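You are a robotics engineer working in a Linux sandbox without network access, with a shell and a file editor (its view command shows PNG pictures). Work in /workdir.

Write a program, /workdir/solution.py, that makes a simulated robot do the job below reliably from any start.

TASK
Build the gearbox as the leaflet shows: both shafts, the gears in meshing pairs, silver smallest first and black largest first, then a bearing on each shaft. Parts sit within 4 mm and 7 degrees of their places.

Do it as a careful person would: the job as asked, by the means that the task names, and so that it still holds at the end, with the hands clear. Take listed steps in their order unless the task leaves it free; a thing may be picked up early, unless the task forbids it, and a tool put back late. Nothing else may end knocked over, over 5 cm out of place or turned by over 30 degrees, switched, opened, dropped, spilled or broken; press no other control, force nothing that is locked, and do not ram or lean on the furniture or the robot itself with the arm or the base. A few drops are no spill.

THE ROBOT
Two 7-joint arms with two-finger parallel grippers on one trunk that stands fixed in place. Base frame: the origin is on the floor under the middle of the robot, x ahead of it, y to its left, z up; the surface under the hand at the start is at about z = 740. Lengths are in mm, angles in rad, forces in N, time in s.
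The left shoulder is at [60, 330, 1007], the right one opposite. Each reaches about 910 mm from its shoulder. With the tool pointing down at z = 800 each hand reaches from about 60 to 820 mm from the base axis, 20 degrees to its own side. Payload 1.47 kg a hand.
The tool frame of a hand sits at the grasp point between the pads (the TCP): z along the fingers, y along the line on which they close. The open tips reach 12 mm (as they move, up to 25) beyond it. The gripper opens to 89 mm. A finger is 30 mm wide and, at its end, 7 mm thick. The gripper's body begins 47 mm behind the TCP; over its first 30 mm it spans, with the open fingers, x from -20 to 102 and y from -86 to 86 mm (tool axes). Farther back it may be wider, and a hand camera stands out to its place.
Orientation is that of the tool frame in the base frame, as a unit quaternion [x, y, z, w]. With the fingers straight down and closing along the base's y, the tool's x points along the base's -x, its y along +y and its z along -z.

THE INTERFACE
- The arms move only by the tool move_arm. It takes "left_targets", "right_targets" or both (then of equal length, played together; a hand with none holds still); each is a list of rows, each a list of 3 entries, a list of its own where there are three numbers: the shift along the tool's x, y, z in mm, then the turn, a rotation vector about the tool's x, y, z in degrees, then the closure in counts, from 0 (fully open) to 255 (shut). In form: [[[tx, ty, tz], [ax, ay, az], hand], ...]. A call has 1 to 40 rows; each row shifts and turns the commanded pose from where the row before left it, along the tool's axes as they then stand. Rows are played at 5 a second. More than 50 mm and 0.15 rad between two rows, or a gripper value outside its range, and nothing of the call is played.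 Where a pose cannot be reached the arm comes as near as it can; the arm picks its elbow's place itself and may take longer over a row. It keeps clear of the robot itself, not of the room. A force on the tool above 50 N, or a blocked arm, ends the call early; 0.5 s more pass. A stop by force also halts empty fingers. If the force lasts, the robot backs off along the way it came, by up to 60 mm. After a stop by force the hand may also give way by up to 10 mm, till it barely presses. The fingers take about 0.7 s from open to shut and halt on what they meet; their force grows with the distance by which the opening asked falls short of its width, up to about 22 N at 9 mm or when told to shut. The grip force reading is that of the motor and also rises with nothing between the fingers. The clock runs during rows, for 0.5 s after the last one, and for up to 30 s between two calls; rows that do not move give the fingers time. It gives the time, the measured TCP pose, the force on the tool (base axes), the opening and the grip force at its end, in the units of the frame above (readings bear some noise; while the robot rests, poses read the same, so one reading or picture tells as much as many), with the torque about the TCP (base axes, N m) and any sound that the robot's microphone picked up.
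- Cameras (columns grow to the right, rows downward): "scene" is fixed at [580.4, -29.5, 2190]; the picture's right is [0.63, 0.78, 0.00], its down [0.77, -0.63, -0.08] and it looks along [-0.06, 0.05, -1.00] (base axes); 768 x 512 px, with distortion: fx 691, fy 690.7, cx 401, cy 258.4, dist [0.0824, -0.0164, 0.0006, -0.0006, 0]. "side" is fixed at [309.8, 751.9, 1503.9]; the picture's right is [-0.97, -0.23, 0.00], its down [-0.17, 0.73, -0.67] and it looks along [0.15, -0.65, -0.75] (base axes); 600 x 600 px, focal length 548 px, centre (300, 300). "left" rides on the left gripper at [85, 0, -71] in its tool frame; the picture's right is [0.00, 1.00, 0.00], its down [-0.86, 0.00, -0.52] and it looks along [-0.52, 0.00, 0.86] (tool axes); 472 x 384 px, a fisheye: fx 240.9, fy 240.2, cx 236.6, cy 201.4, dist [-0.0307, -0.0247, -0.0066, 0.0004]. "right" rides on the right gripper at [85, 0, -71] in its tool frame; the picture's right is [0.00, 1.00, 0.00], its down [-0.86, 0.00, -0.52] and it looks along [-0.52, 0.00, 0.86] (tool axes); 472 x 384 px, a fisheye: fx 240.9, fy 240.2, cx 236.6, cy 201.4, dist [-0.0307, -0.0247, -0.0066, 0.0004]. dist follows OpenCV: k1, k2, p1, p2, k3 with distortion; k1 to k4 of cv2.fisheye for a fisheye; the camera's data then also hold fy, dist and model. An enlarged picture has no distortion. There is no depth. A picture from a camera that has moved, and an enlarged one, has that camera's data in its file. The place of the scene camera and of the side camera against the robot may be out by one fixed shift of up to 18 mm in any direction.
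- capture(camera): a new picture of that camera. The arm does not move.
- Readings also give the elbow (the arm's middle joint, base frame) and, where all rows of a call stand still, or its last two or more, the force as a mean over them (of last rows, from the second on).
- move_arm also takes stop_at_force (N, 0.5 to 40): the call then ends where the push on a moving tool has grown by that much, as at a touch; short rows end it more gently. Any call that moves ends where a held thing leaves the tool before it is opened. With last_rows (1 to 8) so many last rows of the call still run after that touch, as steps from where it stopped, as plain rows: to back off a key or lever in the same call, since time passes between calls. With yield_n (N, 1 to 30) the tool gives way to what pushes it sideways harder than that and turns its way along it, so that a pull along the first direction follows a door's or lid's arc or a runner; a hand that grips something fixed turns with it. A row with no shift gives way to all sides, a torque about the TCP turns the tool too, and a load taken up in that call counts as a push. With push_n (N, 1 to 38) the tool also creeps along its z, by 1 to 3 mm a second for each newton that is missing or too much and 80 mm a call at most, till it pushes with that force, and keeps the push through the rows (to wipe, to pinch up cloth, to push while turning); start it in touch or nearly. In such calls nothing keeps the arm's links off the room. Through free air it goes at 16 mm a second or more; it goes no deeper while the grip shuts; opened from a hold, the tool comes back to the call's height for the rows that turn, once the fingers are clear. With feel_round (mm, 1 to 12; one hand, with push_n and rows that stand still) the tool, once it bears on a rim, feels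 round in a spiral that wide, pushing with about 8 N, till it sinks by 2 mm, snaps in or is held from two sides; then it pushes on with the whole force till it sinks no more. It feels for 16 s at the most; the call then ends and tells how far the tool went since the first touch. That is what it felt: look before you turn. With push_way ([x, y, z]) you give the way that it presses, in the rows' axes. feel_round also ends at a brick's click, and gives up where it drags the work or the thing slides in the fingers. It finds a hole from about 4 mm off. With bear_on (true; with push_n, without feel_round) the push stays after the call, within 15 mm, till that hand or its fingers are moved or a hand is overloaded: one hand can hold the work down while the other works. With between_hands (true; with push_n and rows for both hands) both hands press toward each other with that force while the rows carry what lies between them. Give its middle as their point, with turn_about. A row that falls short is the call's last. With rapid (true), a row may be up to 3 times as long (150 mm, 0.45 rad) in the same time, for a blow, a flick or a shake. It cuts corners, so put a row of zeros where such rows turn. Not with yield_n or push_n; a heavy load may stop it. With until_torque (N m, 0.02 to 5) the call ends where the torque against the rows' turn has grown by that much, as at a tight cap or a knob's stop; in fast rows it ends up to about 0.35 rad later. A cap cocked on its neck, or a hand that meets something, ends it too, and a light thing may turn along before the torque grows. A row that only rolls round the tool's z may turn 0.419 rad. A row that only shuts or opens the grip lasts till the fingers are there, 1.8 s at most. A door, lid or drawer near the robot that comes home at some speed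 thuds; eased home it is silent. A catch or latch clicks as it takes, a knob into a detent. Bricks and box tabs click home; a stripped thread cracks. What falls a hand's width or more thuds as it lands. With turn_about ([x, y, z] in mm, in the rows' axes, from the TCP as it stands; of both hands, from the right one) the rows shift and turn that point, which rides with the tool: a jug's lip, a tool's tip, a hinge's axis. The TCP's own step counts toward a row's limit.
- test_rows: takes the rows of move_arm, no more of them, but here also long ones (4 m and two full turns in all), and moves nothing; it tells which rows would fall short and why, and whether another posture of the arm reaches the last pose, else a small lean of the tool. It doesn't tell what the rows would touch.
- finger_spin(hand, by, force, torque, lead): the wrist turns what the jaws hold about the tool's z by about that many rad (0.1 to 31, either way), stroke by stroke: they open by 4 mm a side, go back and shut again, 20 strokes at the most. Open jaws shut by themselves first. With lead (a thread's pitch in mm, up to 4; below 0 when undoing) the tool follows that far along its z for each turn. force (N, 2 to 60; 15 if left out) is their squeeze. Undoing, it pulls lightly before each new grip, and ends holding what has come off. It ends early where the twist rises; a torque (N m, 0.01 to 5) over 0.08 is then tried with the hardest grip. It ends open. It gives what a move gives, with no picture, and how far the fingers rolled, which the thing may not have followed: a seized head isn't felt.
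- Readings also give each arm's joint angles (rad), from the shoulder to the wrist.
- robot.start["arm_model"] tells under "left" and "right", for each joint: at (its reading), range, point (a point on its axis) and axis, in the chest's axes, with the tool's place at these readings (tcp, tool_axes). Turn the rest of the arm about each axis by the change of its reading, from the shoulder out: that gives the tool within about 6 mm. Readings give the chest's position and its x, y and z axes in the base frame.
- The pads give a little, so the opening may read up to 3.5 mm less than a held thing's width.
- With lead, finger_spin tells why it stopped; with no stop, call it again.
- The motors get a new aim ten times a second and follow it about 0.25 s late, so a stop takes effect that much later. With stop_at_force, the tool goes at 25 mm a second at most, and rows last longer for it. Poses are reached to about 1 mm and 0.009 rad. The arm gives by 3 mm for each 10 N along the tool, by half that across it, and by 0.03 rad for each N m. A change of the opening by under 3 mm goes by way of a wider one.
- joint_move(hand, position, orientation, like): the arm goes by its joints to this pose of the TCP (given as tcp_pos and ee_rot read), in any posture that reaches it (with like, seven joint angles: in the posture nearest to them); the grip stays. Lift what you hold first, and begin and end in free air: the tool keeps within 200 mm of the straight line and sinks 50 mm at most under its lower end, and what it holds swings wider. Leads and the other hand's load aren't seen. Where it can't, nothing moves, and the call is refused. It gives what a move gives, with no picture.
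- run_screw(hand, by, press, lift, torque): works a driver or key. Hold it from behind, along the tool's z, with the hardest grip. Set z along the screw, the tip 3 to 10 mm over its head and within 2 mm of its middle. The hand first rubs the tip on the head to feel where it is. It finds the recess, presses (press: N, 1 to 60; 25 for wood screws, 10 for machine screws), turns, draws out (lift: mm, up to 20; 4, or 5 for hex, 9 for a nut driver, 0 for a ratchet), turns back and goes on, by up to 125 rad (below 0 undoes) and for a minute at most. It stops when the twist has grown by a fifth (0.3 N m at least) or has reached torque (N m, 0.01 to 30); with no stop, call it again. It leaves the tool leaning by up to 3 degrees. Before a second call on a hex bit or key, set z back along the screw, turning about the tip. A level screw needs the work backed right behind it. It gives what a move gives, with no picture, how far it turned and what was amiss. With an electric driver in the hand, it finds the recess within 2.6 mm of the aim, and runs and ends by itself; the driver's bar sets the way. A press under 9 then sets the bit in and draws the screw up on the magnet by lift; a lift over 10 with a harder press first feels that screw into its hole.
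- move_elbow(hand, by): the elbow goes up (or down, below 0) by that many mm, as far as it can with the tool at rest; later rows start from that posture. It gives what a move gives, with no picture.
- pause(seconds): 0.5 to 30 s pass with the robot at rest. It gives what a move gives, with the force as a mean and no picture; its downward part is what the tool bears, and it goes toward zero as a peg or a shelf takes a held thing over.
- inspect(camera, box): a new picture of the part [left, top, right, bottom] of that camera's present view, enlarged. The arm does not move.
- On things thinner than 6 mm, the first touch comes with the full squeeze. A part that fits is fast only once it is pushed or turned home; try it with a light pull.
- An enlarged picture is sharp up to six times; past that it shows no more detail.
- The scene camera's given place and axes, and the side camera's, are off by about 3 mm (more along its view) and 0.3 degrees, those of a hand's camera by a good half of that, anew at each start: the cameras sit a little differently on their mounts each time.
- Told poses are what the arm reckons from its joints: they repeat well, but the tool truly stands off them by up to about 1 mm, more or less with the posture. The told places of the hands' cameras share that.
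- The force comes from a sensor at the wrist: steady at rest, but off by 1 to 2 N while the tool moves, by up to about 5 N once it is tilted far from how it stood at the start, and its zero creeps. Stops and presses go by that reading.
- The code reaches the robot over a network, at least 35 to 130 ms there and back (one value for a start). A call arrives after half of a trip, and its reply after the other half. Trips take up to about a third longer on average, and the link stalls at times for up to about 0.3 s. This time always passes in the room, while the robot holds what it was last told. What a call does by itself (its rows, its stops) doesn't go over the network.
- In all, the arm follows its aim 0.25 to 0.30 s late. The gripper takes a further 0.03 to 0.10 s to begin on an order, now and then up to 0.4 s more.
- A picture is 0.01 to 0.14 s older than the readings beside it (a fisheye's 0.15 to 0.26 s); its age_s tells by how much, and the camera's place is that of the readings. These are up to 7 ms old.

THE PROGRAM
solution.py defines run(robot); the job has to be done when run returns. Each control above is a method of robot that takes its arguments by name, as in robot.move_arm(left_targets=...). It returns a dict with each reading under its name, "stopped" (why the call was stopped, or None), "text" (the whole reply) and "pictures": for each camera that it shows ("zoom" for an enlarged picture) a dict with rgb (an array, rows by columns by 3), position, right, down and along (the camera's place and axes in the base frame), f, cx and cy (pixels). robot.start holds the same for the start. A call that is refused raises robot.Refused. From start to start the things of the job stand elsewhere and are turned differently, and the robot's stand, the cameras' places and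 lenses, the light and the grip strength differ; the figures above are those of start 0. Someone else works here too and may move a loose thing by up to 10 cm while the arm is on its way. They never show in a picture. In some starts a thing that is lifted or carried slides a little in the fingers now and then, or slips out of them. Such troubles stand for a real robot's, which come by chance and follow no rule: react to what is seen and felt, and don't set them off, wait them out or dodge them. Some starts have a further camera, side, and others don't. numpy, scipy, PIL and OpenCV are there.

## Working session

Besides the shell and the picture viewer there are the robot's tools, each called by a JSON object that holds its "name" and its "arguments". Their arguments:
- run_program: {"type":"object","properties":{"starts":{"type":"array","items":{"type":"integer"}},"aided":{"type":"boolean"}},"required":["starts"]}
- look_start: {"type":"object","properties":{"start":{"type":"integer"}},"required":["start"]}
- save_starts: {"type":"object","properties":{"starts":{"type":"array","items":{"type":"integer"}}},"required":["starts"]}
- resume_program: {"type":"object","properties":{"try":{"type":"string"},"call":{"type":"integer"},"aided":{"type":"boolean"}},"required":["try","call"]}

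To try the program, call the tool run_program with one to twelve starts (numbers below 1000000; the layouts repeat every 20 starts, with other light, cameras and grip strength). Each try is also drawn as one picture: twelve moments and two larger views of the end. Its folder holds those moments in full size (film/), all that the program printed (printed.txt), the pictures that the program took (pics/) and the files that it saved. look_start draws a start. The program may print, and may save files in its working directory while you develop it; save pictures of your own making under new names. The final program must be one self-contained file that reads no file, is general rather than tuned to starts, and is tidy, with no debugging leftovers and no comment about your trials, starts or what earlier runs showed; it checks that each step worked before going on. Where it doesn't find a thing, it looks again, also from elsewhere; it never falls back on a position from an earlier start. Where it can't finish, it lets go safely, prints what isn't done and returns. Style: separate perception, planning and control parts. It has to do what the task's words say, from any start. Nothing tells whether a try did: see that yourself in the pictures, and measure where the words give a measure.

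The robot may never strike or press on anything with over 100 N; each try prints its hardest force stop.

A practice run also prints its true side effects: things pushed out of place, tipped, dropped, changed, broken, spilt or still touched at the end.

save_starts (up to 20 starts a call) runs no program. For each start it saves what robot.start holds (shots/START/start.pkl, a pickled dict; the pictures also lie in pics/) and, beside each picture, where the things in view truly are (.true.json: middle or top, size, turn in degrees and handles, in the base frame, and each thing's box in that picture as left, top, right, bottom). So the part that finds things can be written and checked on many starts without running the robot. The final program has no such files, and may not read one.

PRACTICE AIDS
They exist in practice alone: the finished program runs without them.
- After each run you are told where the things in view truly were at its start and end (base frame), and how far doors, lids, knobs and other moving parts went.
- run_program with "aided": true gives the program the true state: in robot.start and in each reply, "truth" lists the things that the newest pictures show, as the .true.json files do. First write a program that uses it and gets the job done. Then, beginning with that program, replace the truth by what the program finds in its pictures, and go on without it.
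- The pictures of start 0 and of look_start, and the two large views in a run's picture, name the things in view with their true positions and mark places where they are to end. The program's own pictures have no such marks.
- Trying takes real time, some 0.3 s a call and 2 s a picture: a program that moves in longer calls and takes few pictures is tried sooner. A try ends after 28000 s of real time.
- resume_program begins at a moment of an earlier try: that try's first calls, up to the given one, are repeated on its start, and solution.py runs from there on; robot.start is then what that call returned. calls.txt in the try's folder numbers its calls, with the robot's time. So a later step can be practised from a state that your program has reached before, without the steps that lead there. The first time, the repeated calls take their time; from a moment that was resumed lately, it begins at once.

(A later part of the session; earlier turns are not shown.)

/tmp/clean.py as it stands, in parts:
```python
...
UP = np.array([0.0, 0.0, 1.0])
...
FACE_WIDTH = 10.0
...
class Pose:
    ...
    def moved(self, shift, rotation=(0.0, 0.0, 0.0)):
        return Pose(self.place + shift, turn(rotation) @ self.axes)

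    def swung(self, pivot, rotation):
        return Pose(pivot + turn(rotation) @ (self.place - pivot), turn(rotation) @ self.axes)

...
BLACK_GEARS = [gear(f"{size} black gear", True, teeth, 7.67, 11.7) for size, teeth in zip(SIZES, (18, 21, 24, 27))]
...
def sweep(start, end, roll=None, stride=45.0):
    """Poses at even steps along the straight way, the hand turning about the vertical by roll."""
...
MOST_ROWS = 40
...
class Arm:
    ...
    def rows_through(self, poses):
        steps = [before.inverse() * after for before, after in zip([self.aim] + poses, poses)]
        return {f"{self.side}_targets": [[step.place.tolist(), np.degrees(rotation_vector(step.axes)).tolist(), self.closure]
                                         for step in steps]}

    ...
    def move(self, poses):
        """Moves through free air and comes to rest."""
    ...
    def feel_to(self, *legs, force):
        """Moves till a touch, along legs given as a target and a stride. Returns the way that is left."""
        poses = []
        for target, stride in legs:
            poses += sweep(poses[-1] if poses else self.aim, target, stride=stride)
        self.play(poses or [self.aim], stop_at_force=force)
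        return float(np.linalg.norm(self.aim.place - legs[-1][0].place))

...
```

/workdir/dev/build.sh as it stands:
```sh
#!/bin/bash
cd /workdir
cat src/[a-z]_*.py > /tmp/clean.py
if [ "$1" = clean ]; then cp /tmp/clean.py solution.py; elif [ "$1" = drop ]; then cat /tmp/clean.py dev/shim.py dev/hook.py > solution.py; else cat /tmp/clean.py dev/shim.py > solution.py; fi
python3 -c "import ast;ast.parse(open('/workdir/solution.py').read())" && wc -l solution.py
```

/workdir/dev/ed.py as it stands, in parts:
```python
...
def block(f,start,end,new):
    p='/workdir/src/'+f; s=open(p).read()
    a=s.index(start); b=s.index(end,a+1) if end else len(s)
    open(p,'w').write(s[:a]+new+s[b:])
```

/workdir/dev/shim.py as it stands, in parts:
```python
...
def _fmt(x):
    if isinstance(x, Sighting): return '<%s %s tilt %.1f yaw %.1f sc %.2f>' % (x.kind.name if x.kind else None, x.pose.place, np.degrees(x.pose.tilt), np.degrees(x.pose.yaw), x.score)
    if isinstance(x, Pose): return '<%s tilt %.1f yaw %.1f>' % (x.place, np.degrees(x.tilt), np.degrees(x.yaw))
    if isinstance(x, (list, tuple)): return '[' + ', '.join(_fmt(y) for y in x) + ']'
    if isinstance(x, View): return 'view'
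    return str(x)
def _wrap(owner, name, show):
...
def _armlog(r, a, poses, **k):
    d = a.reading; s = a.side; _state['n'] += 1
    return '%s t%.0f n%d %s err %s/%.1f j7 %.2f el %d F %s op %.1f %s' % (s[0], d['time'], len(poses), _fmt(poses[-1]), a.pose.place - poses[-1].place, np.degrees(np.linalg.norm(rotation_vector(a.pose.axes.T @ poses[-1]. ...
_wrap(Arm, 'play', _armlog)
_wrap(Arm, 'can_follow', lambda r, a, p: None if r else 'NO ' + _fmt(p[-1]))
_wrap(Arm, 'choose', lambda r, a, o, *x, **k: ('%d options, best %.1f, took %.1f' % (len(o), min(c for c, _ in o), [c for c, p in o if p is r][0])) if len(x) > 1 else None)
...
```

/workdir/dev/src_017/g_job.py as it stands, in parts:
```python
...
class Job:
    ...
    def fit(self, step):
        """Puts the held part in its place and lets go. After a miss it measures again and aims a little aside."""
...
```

{"name": "run_program", "arguments": {"starts": [9,11], "aided": true}}

```text
start 9: the program ran to its end; ended at 77 s after 240 calls; force stops 0; side effects: none; picture: runs/019_start9/film.png
truly, at the start (base frame, mm): crankcase half middle [521.0, -140.0, 768.0], turned -89.0 degrees; main shaft middle [578.0, 137.0, 805.0], turned -90.0 degrees; smallest silver gear middle [339.0, 112.0, 747.0], turned 176.0 degrees; small silver gear middle [453.0, 249.0, 747.0], turned 141.0 degrees; large silver gear middle [363.0, 49.0, 756.0], turned -67.0 degrees; largest silver gear middle [492.0, 53.0, 756.0], turned -21.0 degrees; ball bearing middle [574.0, 283.0, 745.0], turned -123.0 degrees; lay shaft middle [578.0, -457.0, 800.0], turned -90.0 degrees; largest black gear middle [381.0, -165.0, 747.0], turned 30.0 degrees; large black gear middle [394.0, -267.0, 747.0], turned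 -83.0 degrees; small black gear middle [517.0, -581.0, 747.0], turned -111.0 degrees; smallest black gear middle [369.0, -348.0, 756.0], turned -31.0 degrees; ball bearing middle [647.0, -228.0, 745.0], turned -40.0 degrees; main shaft board middle [490.0, 95.0, 755.0], turned -90.0 degrees; fallen leaf middle [355.0, 342.0, 742.0], turned -125.0 degrees; pebble middle [612.0, 247.0, 742.0], turned -40.0 degrees
truly, at the end (base frame, mm): crankcase half middle [521.0, -140.0, 768.0], turned -89.0 degrees; main shaft middle [578.0, 137.0, 805.0], turned -90.0 degrees; smallest silver gear middle [339.0, 112.0, 747.0], turned 176.0 degrees; small silver gear middle [453.0, 249.0, 747.0], turned 141.0 degrees; large silver gear middle [363.0, 49.0, 756.0], turned -67.0 degrees; largest silver gear middle [492.0, 53.0, 756.0], turned -21.0 degrees; ball bearing middle [574.0, 283.0, 745.0], turned -123.0 degrees; lay shaft middle [578.0, -457.0, 800.0], turned -90.0 degrees; largest black gear middle [381.0, -165.0, 747.0], turned 30.0 degrees; large black gear middle [394.0, -267.0, 747.0], turned -83.0 degrees; small black gear middle [517.0, -581.0, 747.0], turned -111.0 degrees; smallest black gear middle [369.0, -348.0, 756.0], turned -31.0 degrees; ball bearing middle [647.0, -228.0, 745.0], turned -40.0 degrees; pebble middle [612.0, 247.0, 742.0], turned -40.0 degrees; sweet wrapper middle [633.0, 259.0, 740.0], its own corners [[611.0, 256.0, 740.0], [649.0, 245.0, 740.0], [655.0, 262.0, 740.0], [617.0, 274.0, 740.0]], 100% lying open; main shaft board middle [490.0, 95.0, 755.0], turned -90.0 degrees
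start [ 423.  188. 1025.] [ 0.68 -0.31 -0.27  2.18 -0.09  1.26 -2.69] [  36.  367. 1301.]
   reach [712.0, 712.0, 712.0, 712.0]
park [ 200.  631. 1029.] [-0.16 -0.73 -0.72  2.31 -0.46  1.44 -1.98] [-110.  337. 1251.]
   reach [712.0, 704.0, 712.0, 712.0]
go [ 499. -101.  930.] [ 0.53  0.55  0.33  1.43 -0.18  1.19 -0.96] [ 219.  217. 1232.]
   reach [712.0, 704.0, 712.0, 704.0]
go [575. 282. 930.] [-0.04  0.19  0.14  1.92 -0.03  1.04 -1.73] [ 167.  327. 1285.]
   reach [712.0, 704.0, 712.0, 704.0]
raised [575. 282. 930.] [-0.04  0.19  0.14  1.92 -0.03  1.04 -1.73] [ 167.  327. 1285.]
   reach [712.0, 704.0, 712.0, 704.0]
raised [575. 282. 930.] [-0.04  0.19  0.14  1.92 -0.03  1.04 -1.73] [ 167.  327. 1285.]
   reach [712.0, 704.0, 712.0, 712.0]
go [280. 301. 929.] [ 0.03 -0.93  0.09  2.86  0.08  1.21 -1.78] [-143.  332. 1225.]
go [449.  -0. 930.] [ 0.18  0.2   0.56  1.94 -0.12  1.03 -1.05] [ 154.  285. 1286.]
   reach [712.0, 712.0, 712.0, 704.0]
go [450. 550. 930.] [-0.35 -0.03 -0.16  2.18 -0.    0.99 -2.35] [  98.  353. 1301.]
go [449.  -1. 930.] [ 0.18  0.2   0.56  1.94 -0.12  1.03 -1.05] [ 154.  285. 1286.]
   reach [712.0, 712.0, 712.0, 712.0]
park [ 201.  631. 1030.] [-0.41 -0.61 -0.56  2.32 -0.32  1.37 -2.13] [ -72.  303. 1272.]
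joint [ 201.  631. 1030.] [-0.3  -0.65 -0.63  2.31 -0.37  1.4  -2.08] [ -87.  316. 1265.]
   reach [704.0, 712.0, 712.0, 712.0]
go [ 500. -100.  931.] [ 0.44  0.57  0.45  1.42 -0.25  1.22 -0.93] [ 229.  224. 1228.]
   reach [712.0, 712.0, 704.0, 704.0]
park [ 200.  630. 1030.] [-0.32 -0.66 -0.62  2.32 -0.37  1.4  -2.09] [ -87.  314. 1265.]
go [573. 280. 929.] [ 0.22  0.19 -0.13  1.93  0.02  1.03 -1.76] [ 164.  314. 1285.]
   reach [712.0, 712.0, 712.0, 712.0]

start 11: the program ran to its end; ended at 63 s after 241 calls; force stops 0; side effects: none; picture: runs/019_start11/film.png
truly, at the start (base frame, mm): crankcase half middle [569.0, -148.0, 768.0], turned -81.0 degrees; main shaft middle [578.0, 137.0, 805.0], turned -90.0 degrees; smallest silver gear middle [526.0, 273.0, 747.0], turned -90.0 degrees; small silver gear middle [467.0, 185.0, 754.0], turned 123.0 degrees; large silver gear middle [423.0, -208.0, 747.0], turned 7.0 degrees; largest silver gear middle [382.0, 131.0, 756.0], turned -128.0 degrees; ball bearing middle [628.0, 108.0, 751.0], turned -42.0 degrees; lay shaft middle [583.0, -449.0, 800.0], turned -94.0 degrees; largest black gear middle [407.0, -340.0, 756.0], turned -44.0 degrees; large black gear middle [366.0, -118.0, 747.0], turned -23.0 degrees; small black gear middle [498.0, -551.0, 747.0], turned -172.0 degrees; smallest black gear middle [546.0, -401.0, 756.0], turned -1.0 degrees; ball bearing middle [584.0, -533.0, 745.0], turned -16.0 degrees; main shaft board middle [490.0, 95.0, 755.0], turned -90.0 degrees; pebble middle [612.0, 247.0, 742.0], turned -40.0 degrees; sweet wrapper middle [633.0, 259.0, 740.0], its own corners [[611.0, 256.0, 740.0], [649.0, 245.0, 740.0], [655.0, 262.0, 740.0], [617.0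, 274.0, 740.0]], 100% lying open
truly, at the end (base frame, mm): crankcase half middle [569.0, -148.0, 768.0], turned -81.0 degrees; main shaft middle [578.0, 137.0, 805.0], turned -90.0 degrees; smallest silver gear middle [526.0, 273.0, 747.0], turned -90.0 degrees; small silver gear middle [467.0, 185.0, 754.0], turned 123.0 degrees; large silver gear middle [423.0, -208.0, 747.0], turned 7.0 degrees; largest silver gear middle [382.0, 131.0, 756.0], turned -128.0 degrees; ball bearing middle [628.0, 108.0, 751.0], turned -42.0 degrees; lay shaft middle [583.0, -449.0, 800.0], turned -94.0 degrees; largest black gear middle [407.0, -340.0, 756.0], turned -44.0 degrees; large black gear middle [366.0, -118.0, 747.0], turned -23.0 degrees; small black gear middle [498.0, -551.0, 747.0], turned -172.0 degrees; smallest black gear middle [546.0, -401.0, 756.0], turned -1.0 degrees; ball bearing middle [584.0, -533.0, 745.0], turned -16.0 degrees; pebble middle [612.0, 247.0, 742.0], turned -40.0 degrees; sweet wrapper middle [633.0, 259.0, 740.0], its own corners [[611.0, 256.0, 740.0], [649.0, 245.0, 740.0], [655.0, 262.0, 740.0], [617.0, 274.0, 740.0]], 100% lying open; main shaft board middle [490.0, 95.0, 755.0], turned -90.0 degrees
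start [ 451.  103. 1010.] [ 0.48 -0.08  0.05  2.01  0.    1.22 -2.62] [  84.  315. 1303.]
   reach [712.0, 712.0, 712.0, 712.0]
park [ 200.  630. 1030.] [-0.34 -0.64 -0.61  2.32 -0.36  1.39 -2.09] [ -83.  311. 1267.]
   reach [704.0, 704.0, 704.0, 712.0]
go [ 499. -101.  930.] [ 0.43  0.57  0.47  1.42 -0.27  1.21 -0.91] [ 231.  226. 1228.]
   reach [712.0, 712.0, 712.0, 704.0]
go [574. 282. 930.] [-0.18  0.2   0.3   1.91 -0.07  1.04 -1.7 ] [ 168.  335. 1284.]
   reach [712.0, 712.0, 712.0, 712.0]
raised [574. 282. 930.] [-0.18  0.2   0.3   1.91 -0.07  1.04 -1.7 ] [ 168.  335. 1284.]
   reach [712.0, 712.0, 712.0, 712.0]
raised [574. 282. 930.] [-0.18  0.2   0.3   1.91 -0.07  1.04 -1.7 ] [ 168.  335. 1284.]
   reach [712.0, 712.0, 712.0, 712.0]
go [280. 300. 930.] [-0.13 -0.94  0.23  2.85  0.2   1.23 -1.9 ] [-143.  292. 1221.]
go [450.   0. 930.] [-0.04  0.24  0.8   1.94 -0.19  1.04 -1.  ] [ 166.  297. 1283.]
   reach [704.0, 712.0, 712.0, 712.0]
go [451. 550. 930.] [-0.62 -0.03  0.11  2.18  0.    0.99 -2.36] [  99.  351. 1301.]
go [450.  -0. 930.] [-0.08  0.25  0.85  1.94 -0.21  1.05 -0.99] [ 169.  299. 1282.]
   reach [712.0, 712.0, 712.0, 712.0]
park [ 200.  630. 1032.] [-0.65 -0.55 -0.39  2.33 -0.2   1.34 -2.24] [ -42.  278. 1282.]
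joint [ 200.  631. 1032.] [-0.29 -0.67 -0.64  2.31 -0.38  1.4  -2.07] [ -90.  317. 1264.]
   reach [712.0, 712.0, 712.0, 712.0]
go [ 500. -100.  930.] [ 0.45  0.57  0.44  1.42 -0.26  1.21 -0.92] [ 228.  224. 1228.]
   reach [712.0, 712.0, 704.0, 704.0]
park [ 200.  630. 1030.] [-0.31 -0.66 -0.63  2.32 -0.37  1.39 -2.08] [ -88.  314. 1265.]
go [574. 282. 929.] [ 0.2   0.19 -0.11  1.92  0.03  1.03 -1.77] [ 166.  315. 1285.]
   reach [712.0, 712.0, 712.0, 712.0]
```

```bash
cd /workdir; ls runs/017_start69 | grep -v "^v[0-9]" ; head -c 1200 runs/017_start69/calls.txt; ls runs/017_start69/pics | head -3; cat runs/017_start69/pics/$(ls runs/017_start69/pics | grep json | sed -n 20p) | head -c 700; for r in runs/017* runs/015*; do echo -n "$r "; grep -o "play [lr] t[0-9]* .* el [0-9]*" $r/log.txt | awk '{if($NF<1170) n++; if(m==""||$NF<m) m=$NF} END{printf "%d low of %d min %d", n, NR, m}'; echo " NO: $(grep -c 'can_follow NO' $r/log.txt)"; done
```

```text
calls.txt
film
film.png
log.txt
pics
printed.txt
solution.py
1 0.1 s test_rows
2 4.1 s move_arm
3 4.2 s test_rows
4 8.2 s move_arm
5 8.3 s capture
6 8.3 s inspect
7 8.4 s inspect
8 8.5 s inspect
9 8.6 s inspect
10 8.7 s inspect
11 8.7 s inspect
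12 8.8 s inspect
13 10.9 s test_rows
14 14.9 s move_arm
15 15.0 s capture
16 15.2 s test_rows
17 18.8 s move_arm
18 18.9 s capture
19 19.0 s test_rows
20 22.7 s move_arm
21 22.7 s capture
22 34.3 s test_rows
23 38.4 s move_arm
24 38.6 s test_rows
25 43.6 s move_arm
26 43.6 s capture
27 43.8 s test_rows
28 47.5 s move_arm
29 47.5 s capture
30 47.7 s test_rows
31 53.5 s move_arm
32 53.6 s capture
33 54.6 s test_rows
34 57.3 s move_arm
35 57.4 s inspect
36 59.2 s test_rows
37 60.7 s move_arm
38 60.7 s inspect
39 61.3 s test_rows
40 65.3 s move_arm
41 66.3 s move_arm
42 67.7 s move_arm
43 67.8 s test_rows
44 71.8 s move_arm
45 71.9 s capture
46 71.9 s inspect
47 72.2 s test_rows
48 73.7 s move_arm
49 76.3 s move_arm
50 79.5 s move_arm
51 80.9 s move_arm
52 82.8 s move_arm
53 82.9 s test_rows
54 84.4 s move_arm
55 84.4 s capture
56 84.5 s inspect
57 84.7 s test_rows
58 90.1 s move_arm
59 91.5 s move_arm
60 91.7 s test_rows
61 94.9 s move_arm
62 95.0 s inspect
63 97.0 s test_rows
64 98.4 s move_arm
65 98.4 000_left.json
000_left.png
000_right.json
{"position": [660.2, 158.1, 963.8], "right": [0.262, -0.9651, 0.0006], "down": [-0.8282, -0.2246, 0.5134], "along": [-0.4954, -0.135, -0.8581], "f": 868.1, "cx": 238.3, "cy": 221.4, "age_s": 0.172}runs/017_start51 25 low of 158 min 1086 NO: 0
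runs/017_start53 18 low of 174 min 1082 NO: 0
runs/017_start60 10 low of 191 min 1060 NO: 0
runs/017_start65 10 low of 162 min 1041 NO: 0
runs/017_start68 11 low of 157 min 1036 NO: 0
runs/017_start69 37 low of 173 min 1045 NO: 4
runs/015_start40 18 low of 161 min 1014 NO: 0
runs/015_start41 17 low of 169 min 984 NO: 0
runs/015_start42 7 low of 167 min 1057 NO: 2
runs/015_start43 19 low of 160 min 1025 NO: 0
runs/015_start44 20 low of 158 min 1037 NO: 0
runs/015_start45 29 low of 201 min 1010 NO: 11
runs/015_start46 23 low of 182 min 979 NO: 0
runs/015_start47 17 low of 233 min 1050 NO: 14
runs/015_start48 3 low of 103 min 1081 NO: 0
runs/015_start49 38 low of 172 min 1082 NO: 12
```

```bash
cd /workdir; cat > /tmp/e3.py <<'E'
import sys; sys.path.insert(0,'/workdir/dev')
from ed import *
block('g_job.py','        if isinstance(kind, Shaft) and 3.0 < left < depth - 5.0:','    def fit(self, step):','''
        def on_teeth():
            return kind in BLACK_GEARS and left > 3.0 and (arm.aim * arm.held).place[2] < step.z + FACE_WIDTH + 3.0

        for _ in range(2):
            if 3.0 < left < depth - (5.0 if isinstance(kind, Shaft) else 12.0) and not on_teeth():
                left = arm.feel_to((goal, 2.0), force=15.0)
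        for share in (0.3, -0.3, 0.5):
            if on_teeth():
                turned = goal.swung((goal * arm.held).place, share * 2 * np.pi / kind.teeth * UP)
                arm.move(sweep(arm.aim, arm.aim.moved(3.0 * UP)) + [turned.moved((left + 3.0) * UP)])
                left = arm.feel_to((turned, 2.0), force=8.0)
        return depth - left >= 12.0

''')
E
python3 /tmp/e3.py; python3 - <<'E'
s=open('/workdir/dev/shim.py').read()
s=s.replace("j7 %.2f el %d","j %s el %d").replace("d[s + '_joint angles'][6]","' '.join('%.1f' % q for q in d[s + '_joint angles'])")
s=s.replace("""_wrap(Arm, 'can_follow', lambda r, a, p: None if r else 'NO ' + _fmt(p[-1]))""","""_wrap(Arm, 'can_follow', lambda r, a, p: None if r else 'NO ' + _fmt(p[-1]) + a.robot.test_rows(**a.rows_through(p[::-1][::len(p) // MOST_ROWS + 1][::-1]))['text'][20:330])
_wrap(Arm, 'raise_elbow', lambda r, a: a.reading.get('text', '').startswith('move_elbow') and 'elbow' or None)""")
open('/workdir/dev/shim.py','w').write(s)
E
dev/build.sh; sed -n '/def push_home/,/def fit/p' src/g_job.py
```

```text
2032 solution.py
    def push_home(self, step, goal):
        """Lowers the held part onto its shaft or into its seat. Returns whether it is far enough in to be let go."""
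        arm, kind, depth = self.arm, step.kind, entry_depth(step, goal * self.arm.held)
        if arm.feel_to((goal.moved((depth + 5.0) * UP), 5.0), force=6.0) > 2.5:
            return False
        arm.anchor(arm.held.apply(kind.ends[0]))
        legs = [(depth + 2.0, 2.0), (depth - 6.0, 2.0), (min(13.0, depth - 6.0), 5.0), (0.0, 2.5)]
        left = arm.feel_to(*[(goal.moved(rise * UP), stride) for rise, stride in legs], force=8.0)

        def on_teeth():
            return kind in BLACK_GEARS and left > 3.0 and (arm.aim * arm.held).place[2] < step.z + FACE_WIDTH + 3.0

        for _ in range(2):
            if 3.0 < left < depth - (5.0 if isinstance(kind, Shaft) else 12.0) and not on_teeth():
                left = arm.feel_to((goal, 2.0), force=15.0)
        for share in (0.3, -0.3, 0.5):
            if on_teeth():
                turned = goal.swung((goal * arm.held).place, share * 2 * np.pi / kind.teeth * UP)
                arm.move(sweep(arm.aim, arm.aim.moved(3.0 * UP)) + [turned.moved((left + 3.0) * UP)])
                left = arm.feel_to((turned, 2.0), force=8.0)
        return depth - left >= 12.0

    def fit(self, step):
```

{"name": "run_program", "arguments": {"starts": [89,54,56,57,58,59,67]}}

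```text
start 89: the program ran to its end; ended at 576 s after 379 calls; force stops 0; side effects: none; picture: runs/020_start89/film.png
truly, at the start (base frame, mm): crankcase half middle [521.0, -140.0, 768.0], turned -89.0 degrees; main shaft middle [578.0, 137.0, 805.0], turned -90.0 degrees; smallest silver gear middle [339.0, 112.0, 747.0], turned 176.0 degrees; small silver gear middle [453.0, 249.0, 747.0], turned 141.0 degrees; large silver gear middle [363.0, 49.0, 756.0], turned -67.0 degrees; largest silver gear middle [492.0, 53.0, 756.0], turned -21.0 degrees; ball bearing middle [574.0, 283.0, 745.0], turned -123.0 degrees; lay shaft middle [578.0, -457.0, 800.0], turned -90.0 degrees; largest black gear middle [381.0, -165.0, 747.0], turned 30.0 degrees; large black gear middle [394.0, -267.0, 747.0], turned -83.0 degrees; small black gear middle [517.0, -581.0, 747.0], turned -111.0 degrees; smallest black gear middle [369.0, -348.0, 756.0], turned -31.0 degrees; ball bearing middle [647.0, -228.0, 745.0], turned -40.0 degrees; main shaft board middle [490.0, 95.0, 755.0], turned -90.0 degrees; lay shaft board middle [490.0, -415.0, 755.0], turned -90.0 degrees; fallen leaf middle [355.0, 342.0, 742.0], turned -125.0 degrees
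truly, at the end (base frame, mm): crankcase half middle [521.0, -140.0, 768.0], turned -89.0 degrees; main shaft middle [522.0, -162.0, 810.0], turned -21.0 degrees; smallest silver gear middle [521.0, -162.0, 786.0], turned -104.0 degrees; small silver gear middle [522.0, -161.0, 800.0], turned 134.0 degrees; large silver gear middle [521.0, -161.0, 814.0], turned 100.0 degrees; largest silver gear middle [522.0, -161.0, 828.0], turned 146.0 degrees; ball bearing middle [522.0, -202.0, 840.0], turned 86.0 degrees; lay shaft middle [522.0, -202.0, 805.0], turned -88.0 degrees; largest black gear middle [522.0, -202.0, 786.0], turned 158.0 degrees; large black gear middle [522.0, -202.0, 800.0], turned -80.0 degrees; small black gear middle [522.0, -202.0, 814.0], turned 84.0 degrees; smallest black gear middle [522.0, -202.0, 828.0], turned 174.0 degrees; ball bearing middle [522.0, -161.0, 840.0], turned -171.0 degrees; fallen leaf middle [420.0, 430.0, 742.0], turned 153.0 degrees; fallen leaf middle [355.0, 342.0, 742.0], turned -125.0 degrees
smallest silver gear on the main seat: the fingers closed to 0 mm, not on the smallest silver gear
ball bearing on the lay seat: no fitting pose is in the left arm's reach
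The gearbox is built.

start 54: the program ran to its end; ended at 674 s after 396 calls; force stops 0; side effects: none; picture: runs/020_start54/film.png
truly, at the start (base frame, mm): crankcase half middle [467.0, -92.0, 768.0], turned 8.0 degrees; main shaft middle [578.0, 187.0, 805.0], turned -90.0 degrees; smallest silver gear middle [348.0, 140.0, 750.0], turned 172.0 degrees; small silver gear middle [550.0, 244.0, 750.0], turned -92.0 degrees; large silver gear middle [436.0, 98.0, 756.0], turned -165.0 degrees; largest silver gear middle [501.0, 67.0, 756.0], turned 83.0 degrees; ball bearing middle [612.0, 122.0, 754.0], turned 41.0 degrees; lay shaft middle [578.0, -407.0, 800.0], turned -90.0 degrees; largest black gear middle [492.0, -323.0, 756.0], turned -90.0 degrees; large black gear middle [357.0, -235.0, 747.0], turned 68.0 degrees; small black gear middle [439.0, -229.0, 747.0], turned 168.0 degrees; smallest black gear middle [537.0, -500.0, 747.0], turned -7.0 degrees; ball bearing middle [673.0, -384.0, 745.0], turned 76.0 degrees; lay shaft board middle [490.0, -365.0, 755.0], turned -90.0 degrees; main shaft board middle [490.0, 145.0, 755.0], turned -90.0 degrees; oily cotton waste middle [767.0, -384.0, 756.0]
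truly, at the end (base frame, mm): crankcase half middle [467.0, -92.0, 768.0], turned 8.0 degrees; main shaft middle [488.0, -89.0, 810.0], turned 18.0 degrees; smallest silver gear middle [489.0, -89.0, 786.0], turned 3.0 degrees; small silver gear middle [489.0, -89.0, 800.0], turned 178.0 degrees; large silver gear middle [488.0, -89.0, 814.0], turned 95.0 degrees; largest silver gear middle [488.0, -89.0, 828.0], turned 178.0 degrees; ball bearing middle [528.0, -83.0, 840.0], turned 34.0 degrees; lay shaft middle [528.0, -83.0, 805.0], turned -150.0 degrees; largest black gear middle [528.0, -83.0, 786.0], turned -137.0 degrees; large black gear middle [528.0, -83.0, 800.0], turned 23.0 degrees; small black gear middle [528.0, -83.0, 814.0], turned 67.0 degrees; smallest black gear middle [528.0, -83.0, 828.0], turned -131.0 degrees; ball bearing middle [488.0, -89.0, 840.0], turned -169.0 degrees; fallen leaf middle [420.0, 480.0, 742.0], turned 153.0 degrees; fallen leaf middle [355.0, 392.0, 742.0], turned -125.0 degrees
truly, parts that move: choke knob slides from 0 (shut) to 13 (open) mm: 0 at the start, 0 to 0 on the way, 0 at the end
small black gear on the lay seat: the fingers met something on the way to the small black gear
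ball bearing on the lay seat: the ball bearing slipped out of the fingers
ball bearing on the lay seat: the ball bearing slipped out of the fingers
The gearbox is built.

start 56: the program ran to its end; ended at 554 s after 362 calls; force stops 0; side effects: none; picture: runs/020_start56/film.png
truly, at the start (base frame, mm): crankcase half middle [468.0, 102.0, 768.0], turned -87.0 degrees; main shaft middle [528.0, 387.0, 805.0], turned -90.0 degrees; smallest silver gear middle [502.0, 287.0, 756.0], turned -176.0 degrees; small silver gear middle [350.0, 117.0, 747.0], turned 108.0 degrees; large silver gear middle [311.0, 260.0, 754.0], turned -143.0 degrees; largest silver gear middle [380.0, 487.0, 747.0], turned 140.0 degrees; ball bearing middle [587.0, 24.0, 745.0], turned 155.0 degrees; lay shaft middle [528.0, -207.0, 800.0], turned -90.0 degrees; largest black gear middle [498.0, -305.0, 747.0], turned -74.0 degrees; large black gear middle [324.0, 21.0, 747.0], turned -21.0 degrees; small black gear middle [309.0, -325.0, 747.0], turned -47.0 degrees; smallest black gear middle [478.0, -117.0, 756.0], turned -8.0 degrees; ball bearing middle [556.0, -160.0, 754.0], turned -84.0 degrees; lay shaft board middle [440.0, -165.0, 755.0], turned -90.0 degrees; main shaft board middle [440.0, 345.0, 755.0], turned -90.0 degrees; oily cotton waste middle [717.0, -184.0, 756.0]
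truly, at the end (base frame, mm): crankcase half middle [468.0, 102.0, 768.0], turned -87.0 degrees; main shaft middle [469.0, 80.0, 810.0], turned -90.0 degrees; smallest silver gear middle [469.0, 80.0, 786.0], turned -179.0 degrees; small silver gear middle [469.0, 80.0, 800.0], turned 160.0 degrees; large silver gear middle [469.0, 80.0, 814.0], turned 73.0 degrees; largest silver gear middle [469.0, 80.0, 828.0], turned 147.0 degrees; ball bearing middle [469.0, 80.0, 840.0], turned -91.0 degrees; lay shaft middle [471.0, 40.0, 805.0], turned -166.0 degrees; largest black gear middle [471.0, 40.0, 786.0], turned -137.0 degrees; large black gear middle [471.0, 40.0, 800.0], turned -155.0 degrees; small black gear middle [471.0, 40.0, 814.0], turned -44.0 degrees; smallest black gear middle [471.0, 40.0, 828.0], turned -4.0 degrees; ball bearing middle [471.0, 40.0, 840.0], turned 170.0 degrees; fallen leaf middle [305.0, 592.0, 742.0], turned -125.0 degrees; fallen leaf middle [370.0, 680.0, 742.0], turned 153.0 degrees
truly, parts that move: choke knob slides from 0 (shut) to 13 (open) mm: 0 at the start, 0 to 0 on the way, 0 at the end
smallest silver gear on the main seat: the smallest silver gear slipped out of the fingers
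largest black gear on the lay seat: the fingers closed to 0 mm, not on the largest black gear
The gearbox is built.

start 57: the program ran to its end; ended at 498 s after 338 calls; force stops 0; side effects: none; picture: runs/020_start57/film.png
truly, at the start (base frame, mm): crankcase half middle [464.0, 33.0, 768.0], turned -90.0 degrees; main shaft middle [528.0, 337.0, 805.0], turned -90.0 degrees; smallest silver gear middle [424.0, 433.0, 747.0], turned 152.0 degrees; small silver gear middle [431.0, 304.0, 756.0], turned -109.0 degrees; large silver gear middle [475.0, 211.0, 756.0], turned 94.0 degrees; largest silver gear middle [316.0, 335.0, 756.0], turned -105.0 degrees; ball bearing middle [573.0, 49.0, 745.0], turned 2.0 degrees; lay shaft middle [528.0, -257.0, 800.0], turned -90.0 degrees; largest black gear middle [328.0, 99.0, 747.0], turned -48.0 degrees; large black gear middle [443.0, -234.0, 756.0], turned -107.0 degrees; small black gear middle [400.0, -352.0, 747.0], turned 149.0 degrees; smallest black gear middle [519.0, -338.0, 747.0], turned -156.0 degrees; ball bearing middle [598.0, -168.0, 745.0], turned -105.0 degrees; lay shaft board middle [440.0, -215.0, 755.0], turned -90.0 degrees; main shaft board middle [440.0, 295.0, 755.0], turned -90.0 degrees; oily cotton waste middle [717.0, -234.0, 756.0]
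truly, at the end (base frame, mm): crankcase half middle [464.0, 33.0, 768.0], turned -90.0 degrees; main shaft middle [464.0, 10.0, 810.0], turned -22.0 degrees; smallest silver gear middle [464.0, 10.0, 786.0], turned 152.0 degrees; small silver gear middle [464.0, 10.0, 800.0], turned 70.0 degrees; large silver gear middle [464.0, 10.0, 814.0], turned 90.0 degrees; largest silver gear middle [464.0, 11.0, 828.0], turned -116.0 degrees; ball bearing middle [464.0, 11.0, 840.0], turned -49.0 degrees; lay shaft middle [464.0, -29.0, 805.0], turned -92.0 degrees; largest black gear middle [464.0, -30.0, 786.0], turned -141.0 degrees; large black gear middle [464.0, -30.0, 800.0], turned -144.0 degrees; small black gear middle [464.0, -30.0, 814.0], turned 158.0 degrees; smallest black gear middle [464.0, -30.0, 828.0], turned -149.0 degrees; ball bearing middle [464.0, -30.0, 840.0], turned 169.0 degrees; fallen leaf middle [305.0, 542.0, 742.0], turned -125.0 degrees; fallen leaf middle [370.0, 630.0, 742.0], turned 153.0 degrees
truly, parts that move: choke knob slides from 0 (shut) to 13 (open) mm: 0 at the start, 0 to 0 on the way, 0 at the end
The gearbox is built.

start 58: the program ran to its end; ended at 609 s after 377 calls; force stops 0; side effects: none; picture: runs/020_start58/film.png
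truly, at the start (base frame, mm): crankcase half middle [453.0, -95.0, 768.0], turned -92.0 degrees; main shaft middle [528.0, 187.0, 805.0], turned -90.0 degrees; smallest silver gear middle [468.0, 112.0, 756.0], turned 145.0 degrees; small silver gear middle [303.0, -13.0, 747.0], turned -5.0 degrees; large silver gear middle [332.0, -171.0, 747.0], turned -171.0 degrees; largest silver gear middle [419.0, 227.0, 756.0], turned 80.0 degrees; ball bearing middle [573.0, 58.0, 751.0], turned 11.0 degrees; lay shaft middle [528.0, -407.0, 800.0], turned -90.0 degrees; largest black gear middle [321.0, -246.0, 747.0], turned -108.0 degrees; large black gear middle [320.0, -91.0, 747.0], turned 46.0 degrees; small black gear middle [514.0, -332.0, 756.0], turned 156.0 degrees; smallest black gear middle [321.0, -407.0, 756.0], turned -25.0 degrees; ball bearing middle [583.0, -107.0, 745.0], turned 63.0 degrees; main shaft board middle [440.0, 145.0, 755.0], turned -90.0 degrees; pebble middle [562.0, 297.0, 742.0], turned -40.0 degrees; sweet wrapper middle [583.0, 309.0, 740.0], its own corners [[561.0, 306.0, 740.0], [599.0, 295.0, 740.0], [605.0, 312.0, 740.0], [566.0, 324.0, 740.0]], 100% lying open
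truly, at the end (base frame, mm): crankcase half middle [453.0, -95.0, 768.0], turned -92.0 degrees; main shaft middle [452.0, -117.0, 810.0], turned -28.0 degrees; smallest silver gear middle [452.0, -117.0, 786.0], turned 159.0 degrees; small silver gear middle [452.0, -117.0, 800.0], turned 135.0 degrees; large silver gear middle [452.0, -117.0, 814.0], turned 117.0 degrees; largest silver gear middle [452.0, -117.0, 828.0], turned 78.0 degrees; ball bearing middle [450.0, -158.0, 840.0], turned -173.0 degrees; lay shaft middle [450.0, -157.0, 805.0], turned -91.0 degrees; largest black gear middle [450.0, -157.0, 786.0], turned -108.0 degrees; large black gear middle [450.0, -158.0, 800.0], turned -87.0 degrees; small black gear middle [450.0, -157.0, 814.0], turned -44.0 degrees; smallest black gear middle [450.0, -157.0, 828.0], turned -110.0 degrees; ball bearing middle [452.0, -117.0, 840.0], turned 22.0 degrees; fallen leaf middle [370.0, 480.0, 742.0], turned 153.0 degrees; fallen leaf middle [305.0, 392.0, 742.0], turned -125.0 degrees
truly, parts that move: choke knob slides from 0 (shut) to 13 (open) mm: 0 at the start, 0 to 0 on the way, 0 at the end
ball bearing on the lay seat: the ball bearing does not lie as it was seen
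ball bearing on the lay seat: no fitting pose is in the left arm's reach
The gearbox is built.

start 59: the program ran to its end; ended at 619 s after 372 calls; force stops 0; side effects: none; picture: runs/020_start59/film.png
truly, at the start (base frame, mm): crankcase half middle [460.0, -60.0, 768.0], turned -90.0 degrees; main shaft middle [528.0, 237.0, 805.0], turned -90.0 degrees; smallest silver gear middle [330.0, 130.0, 756.0], turned 165.0 degrees; small silver gear middle [360.0, 272.0, 756.0], turned -146.0 degrees; large silver gear middle [385.0, 102.0, 753.0], turned -8.0 degrees; largest silver gear middle [312.0, 54.0, 747.0], turned 116.0 degrees; ball bearing middle [609.0, 165.0, 745.0], turned 75.0 degrees; lay shaft middle [528.0, -357.0, 800.0], turned -90.0 degrees; largest black gear middle [449.0, -471.0, 747.0], turned 145.0 degrees; large black gear middle [322.0, -267.0, 756.0], turned -40.0 degrees; small black gear middle [307.0, -94.0, 747.0], turned -18.0 degrees; smallest black gear middle [347.0, -376.0, 756.0], turned 46.0 degrees; ball bearing middle [573.0, -281.0, 753.0], turned 33.0 degrees; lay shaft board middle [440.0, -315.0, 755.0], turned -90.0 degrees; main shaft board middle [440.0, 195.0, 755.0], turned -90.0 degrees; oily cotton waste middle [717.0, -334.0, 756.0]
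truly, at the end (base frame, mm): crankcase half middle [460.0, -60.0, 768.0], turned -90.0 degrees; main shaft middle [460.0, -82.0, 810.0], turned -27.0 degrees; smallest silver gear middle [460.0, -82.0, 786.0], turned -104.0 degrees; small silver gear middle [460.0, -82.0, 800.0], turned -147.0 degrees; large silver gear middle [460.0, -82.0, 814.0], turned -15.0 degrees; largest silver gear middle [460.0, -82.0, 828.0], turned -83.0 degrees; ball bearing middle [460.0, -82.0, 840.0], turned 25.0 degrees; lay shaft middle [460.0, -122.0, 805.0], turned -91.0 degrees; largest black gear middle [460.0, -122.0, 786.0], turned 144.0 degrees; large black gear middle [460.0, -123.0, 800.0], turned -44.0 degrees; small black gear middle [460.0, -122.0, 814.0], turned -158.0 degrees; smallest black gear middle [460.0, -123.0, 828.0], turned -128.0 degrees; ball bearing middle [460.0, -122.0, 840.0], turned -54.0 degrees; fallen leaf middle [370.0, 530.0, 742.0], turned 153.0 degrees; fallen leaf middle [305.0, 442.0, 742.0], turned -125.0 degrees
truly, parts that move: choke knob slides from 0 (shut) to 13 (open) mm: 0 at the start, 0 to 0 on the way, 0 at the end
small black gear on the lay seat: the fingers closed to 0 mm, not on the small black gear
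The gearbox is built.

start 67: the program ran to its end; ended at 579 s after 342 calls; force stops 0; side effects: none; picture: runs/020_start67/film.png
truly, at the start (base frame, mm): crankcase half middle [397.0, -54.0, 768.0], turned 20.0 degrees; main shaft middle [478.0, 237.0, 805.0], turned -90.0 degrees; smallest silver gear middle [243.0, 153.0, 747.0], turned -83.0 degrees; small silver gear middle [281.0, 355.0, 747.0], turned -167.0 degrees; large silver gear middle [380.0, 286.0, 754.0], turned -50.0 degrees; largest silver gear middle [411.0, 370.0, 747.0], turned -43.0 degrees; ball bearing middle [519.0, 157.0, 754.0], turned -141.0 degrees; lay shaft middle [478.0, -357.0, 800.0], turned -90.0 degrees; largest black gear middle [390.0, -300.0, 756.0], turned 113.0 degrees; large black gear middle [272.0, -255.0, 756.0], turned -22.0 degrees; small black gear middle [400.0, -436.0, 747.0], turned 93.0 degrees; smallest black gear middle [323.0, -427.0, 747.0], turned -5.0 degrees; ball bearing middle [529.0, -202.0, 745.0], turned -111.0 degrees; main shaft board middle [390.0, 195.0, 755.0], turned -90.0 degrees; lay shaft board middle [390.0, -315.0, 755.0], turned -90.0 degrees; pebble middle [512.0, 347.0, 742.0], turned -40.0 degrees
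truly, at the end (base frame, mm): crankcase half middle [397.0, -54.0, 768.0], turned 20.0 degrees; main shaft middle [418.0, -46.0, 810.0], turned 108.0 degrees; smallest silver gear middle [418.0, -46.0, 786.0], turned 129.0 degrees; small silver gear middle [418.0, -46.0, 800.0], turned 87.0 degrees; large silver gear middle [418.0, -47.0, 814.0], turned -113.0 degrees; largest silver gear middle [418.0, -46.0, 828.0], turned -117.0 degrees; ball bearing middle [455.0, -32.0, 840.0], turned 28.0 degrees; lay shaft middle [456.0, -32.0, 805.0], turned -77.0 degrees; largest black gear middle [456.0, -32.0, 786.0], turned 115.0 degrees; large black gear middle [456.0, -32.0, 800.0], turned -92.0 degrees; small black gear middle [456.0, -32.0, 814.0], turned 38.0 degrees; smallest black gear middle [455.0, -32.0, 828.0], turned -81.0 degrees; ball bearing middle [418.0, -47.0, 840.0], turned -119.0 degrees; fallen leaf middle [320.0, 530.0, 742.0], turned 153.0 degrees; fallen leaf middle [255.0, 442.0, 742.0], turned -125.0 degrees
The gearbox is built.
```

```bash
cd /workdir; grep -h "can_follow NO" runs/020_*/log.txt | cut -c1-260 | head -20; for r in 020_start58; do n=$(grep -n "OutOfReach" runs/$r/log.txt | head -1 | cut -d: -f1); sed -n "$((n-50)),$((n))p" runs/$r/log.txt | grep "play" | sed -e 's/err.*\/[0-9.]* j/j/' -e 's/F \[.*//' | cut -c1-130; done
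```

```text
  can_follow NO <[578.    54.1  773.42] tilt 17.8 yaw 150.7> short: row 15, 16, 17, 18, 19 (row 15: joint 1 at its end (1 is at the shoulder); short by 1.0 mm and 0.105 rad; another posture of the arm reaches the last pose)
  can_follow NO <[ 448.49 -156.12  862.  ] tilt 0.1 yaw -102.2> short: row 9, 10, 11, 12, 13 (row 9: joint 1 at its end (1 is at the shoulder); short by 6.0 mm and 0.035 rad; another posture of the arm reaches the last pose)
  can_follow NO <[ 448.25 -156.11  862.  ] tilt 0.1 yaw -82.2> short: row 11, 12, 13, 14, 15, 16 (row 11: joint 1 at its end (1 is at the shoulder); short by 8.0 mm and 0.07 rad; another posture of the arm reaches the last pose)
  can_follow NO <[ 448.7  -156.21  862.  ] tilt 0.1 yaw -122.2> short: row 8, 9, 10, 11 (row 8: joint 1 at its end (1 is at the shoulder); short by 12.0 mm and 0.052 rad; another posture of the arm reaches the last pose)
  can_follow NO <[ 448.03 -156.18  862.  ] tilt 0.1 yaw -62.2> short: row 12, 13, 14, 15, 16, 17 (row 12: joint 1 at its end (1 is at the shoulder); short by 6.0 mm and 0.035 rad; another posture of the arm reaches the last pose)
  can_follow NO <[ 448.09 -157.4   862.  ] tilt 0.1 yaw 67.8> short: row 21, 22, 23, 24, 25, 27, 30, 34 (row 21: joint 1 at its end (1 is at the shoulder); short by 4.0 mm and 0.052 rad; another posture of the arm reaches the last pose)
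  can_follow NO <[ 448.66 -157.37  862.  ] tilt 0.1 yaw 117.8> short: row 8, 9, 10, 11 (row 8: joint 1 at its end (1 is at the shoulder); short by 14.0 mm and 0.07 rad; another posture of the arm reaches the last pose)
  can_follow NO <[ 523.2  -201.01  862.8 ] tilt 5.7 yaw 81.0> short: row 12, 13, 14 (row 12: joint 1 at its end (1 is at the shoulder); short by 15.0 mm and 0.0 rad; another posture of the arm reaches the last pose)
  can_follow NO <[ 522.99 -201.02  862.8 ] tilt 5.7 yaw 101.0> short: row 12, 13, 14 (row 12: joint 1 at its end (1 is at the shoulder); short by 12.0 mm and 0.0 rad; another posture of the arm reaches the last pose)
  can_follow NO <[ 523.01 -202.2   862.8 ] tilt 5.7 yaw -99.0> short: row 21, 22, 23, 24, 25, 26, 27 (row 21: joint 1 at its end (1 is at the shoulder); short by 19.0 mm and 0.122 rad; no clear posture reaches the last pose from here; it does with the tool tur
  can_follow NO <[ 523.4  -201.08  862.8 ] tilt 5.7 yaw 61.0> short: row 12, 13, 14 (row 12: joint 1 at its end (1 is at the shoulder); short by 22.0 mm and 0.017 rad; another posture of the arm reaches the last pose)
  can_follow NO <[ 523.22 -202.2   862.8 ] tilt 5.7 yaw -79.0> short: row 19, 20, 21, 22, 23, 24, 25 (row 19: joint 1 at its end (1 is at the shoulder); short by 11.0 mm and 0.07 rad; no clear posture reaches the last pose from here; it does with the tool turn
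  play r t492 n4 <[ 450.19 -116.61  907.52] tilt 0.1 yaw 98.0> j 2.2 -0.9 -1.4 2.2 -1.0 1.4 -0.5 el 1184 
  play r t493 n3 <[ 450.19 -116.61  897.52] tilt 0.1 yaw 98.0> j 2.2 -1.0 -1.4 2.2 -1.0 1.3 -0.5 el 1182 
  play r t497 n14 <[ 450.19 -116.61  863.82] tilt 0.1 yaw 98.0> j 2.2 -1.0 -1.5 2.2 -1.0 1.3 -0.5 el 1172 
  play r t498 n1 <[ 450.19 -116.61  863.82] tilt 0.1 yaw 98.0> j 2.2 -1.0 -1.5 2.2 -1.0 1.3 -0.5 el 1172 
  play r t499 n5 <[ 450.19 -116.61  935.  ] tilt 0.1 yaw 98.0> j 2.2 -0.9 -1.4 2.1 -0.9 1.4 -0.5 el 1189 
  play r t501 n4 <[ 449.95 -116.84  935.  ] tilt 0.0 yaw 105.0> j 2.2 -1.0 -1.3 2.1 -0.9 1.4 -0.6 el 1185 
  play r t506 n16 <[ 200. -630. 1030.] tilt 0.0 yaw 105.0> j 0.9 -1.7 -0.7 2.2 -1.1 2.4 -1.7 el 1003 
  play l t510 n19 <[575.38  55.47 905.  ] tilt 0.0 yaw 60.0> j 2.8 -0.7 -2.1 1.6 -0.6 1.2 1.9 el 1215 
  play l t520 n18 <[572.77  59.17 839.85] tilt 0.1 yaw -39.7> j 2.7 -1.0 -1.9 1.7 -1.0 1.2 0.4 el 1160 
  play l t522 n5 <[572.36  59.13 905.  ] tilt 0.1 yaw -39.7> j 2.7 -0.9 -1.8 1.6 -0.9 1.3 0.3 el 1180 
  play l t524 n4 <[572.9   59.07 905.  ] tilt 0.0 yaw -45.0> j 2.7 -0.9 -1.8 1.6 -0.9 1.4 0.2 el 1178 
  play l t529 n18 <[589.06   3.92 905.  ] tilt 0.0 yaw -150.0> j 2.9 -1.1 -1.7 1.4 -1.1 1.5 -1.5 el 1127 
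  play l t538 n9 <[588.92   2.98 831.9 ] tilt 0.0 yaw 179.6> j 3.0 -1.0 -2.1 1.5 -0.8 1.2 -2.1 el 1154 
  play l t547 n17 <[588.83   3.75 766.9 ] tilt 0.0 yaw 179.6> j 3.0 -1.1 -2.2 1.5 -0.9 1.1 -2.1 el 1124 
  play l t548 n1 <[588.83   3.75 766.9 ] tilt 0.0 yaw 179.6> j 3.0 -1.1 -2.2 1.5 -0.9 1.1 -2.1 el 1124 
  play l t550 n4 <[588.83   3.75 796.9 ] tilt 0.0 yaw 179.6> j 3.0 -1.0 -2.1 1.5 -0.9 1.2 -2.1 el 1137 
```

```bash
cd /workdir; grep "play l" runs/020_start89/log.txt | sed -e 's/err.*\/[0-9.]* j/j/' -e 's/F \[.*//' -e 's/  */ /g' | awk '{n=$4; sub("n","",n); if(n+0>8) print}' | cut -c1-130 | head -70
```

```text
 play l t4 n17 <[ 200. 630. 1030.] tilt 0.0 yaw -75.0> j 0.1 -1.0 -0.9 2.3 -0.7 1.6 -1.8 el 1205 
 play l t54 n22 <[ 521.87 -141.55 930. ] tilt 0.0 yaw -75.0> j 0.8 0.7 0.0 1.1 -0.0 1.3 -0.5 el 1193 
 play l t57 n15 <[ 521.87 -141.55 930. ] tilt 0.0 yaw -165.0> j 0.6 0.8 0.3 1.1 -0.2 1.3 -2.0 el 1186 
 play l t63 n26 <[ 521.87 -141.55 930. ] tilt 0.0 yaw 15.0> j 0.9 0.7 -0.2 1.1 0.2 1.3 1.0 el 1191 
 play l t67 n10 <[579.91 135.79 925. ] tilt 0.0 yaw 15.0> j 0.6 0.3 -0.3 1.8 0.1 1.1 0.5 el 1267 
 play l t75 n18 <[579.02 137.19 828.28] tilt 0.0 yaw 13.1> j 0.7 0.5 -0.3 1.9 0.2 0.8 0.5 el 1245 
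 play l t82 n17 <[ 522.68 -161.83 906.7 ] tilt 0.0 yaw 80.9> j 1.0 0.8 -0.4 1.0 0.3 1.3 2.1 el 1165 
 play l t86 n10 <[ 522.96 -161.26 859.98] tilt 0.1 yaw 81.6> j 1.0 0.9 -0.4 1.1 0.3 1.2 2.1 el 1157 
 play l t90 n13 <[ 522.96 -161.26 835.28] tilt 0.1 yaw 81.6> j 1.0 0.9 -0.4 1.1 0.3 1.2 2.1 el 1151 
 play l t99 n23 <[ 200. 630. 1030.] tilt 0.0 yaw 75.0> j 0.4 -1.3 -0.9 2.2 -0.9 1.9 1.1 el 1129 
 play l t243 n14 <[455.57 248.67 905. ] tilt 0.0 yaw 75.0> j 1.4 -0.4 -1.2 2.4 -0.4 1.0 1.8 el 1289 
 play l t248 n9 <[454.69 249.82 831.61] tilt 0.0 yaw 106.5> j 1.4 0.0 -1.2 2.5 0.0 0.7 2.0 el 1300 
 play l t253 n17 <[454.27 249.57 766.61] tilt 0.0 yaw 106.6> j 1.2 0.3 -0.9 2.5 0.5 0.5 1.7 el 1274 
 play l t260 n17 <[ 522.33 -162.1 905.4 ] tilt 0.2 yaw 100.1> j 1.2 0.9 -0.7 1.0 0.5 1.4 2.3 el 1153 
 play l t268 n23 <[ 522.98 -162.04 819.86] tilt 0.2 yaw 100.5> j 1.2 1.0 -0.7 1.1 0.6 1.2 2.3 el 1131 
 play l t277 n23 <[ 200. 630. 1030.] tilt 0.0 yaw 105.0> j 0.7 -1.5 -0.8 2.2 -1.0 2.1 1.8 el 1068 
 play l t500 n15 <[577.02 278.09 905. ] tilt 0.0 yaw 75.0> j 2.1 -1.1 -1.5 1.9 -1.1 1.5 2.1 el 1141 
 play l t516 n17 <[574.77 283.54 767.83] tilt 5.7 yaw 79.4> j 2.6 -0.6 -2.5 2.0 -0.4 0.7 1.7 el 1229 
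 play l t523 n12 <[ 502.32 68.38 1010. ] tilt 0.0 yaw 75.0> j 2.7 -0.2 -2.1 1.8 -0.2 1.3 2.0 el 1286 
 play l t526 n10 <[422.03 116.77 797.99] tilt 0.0 yaw 80.0> j 2.7 -0.3 -2.1 2.4 -0.4 0.6 2.2 el 1281 
 play l t528 n11 <[422.03 116.77 765.99] tilt 0.0 yaw 80.0> j 2.7 -0.3 -2.2 2.4 -0.5 0.6 2.3 el 1272 
 play l t535 n17 <[ 200. 630. 1030.] tilt 0.0 yaw 75.0> j 1.5 0.6 -2.7 2.3 0.2 1.3 -0.1 el 1279 
```

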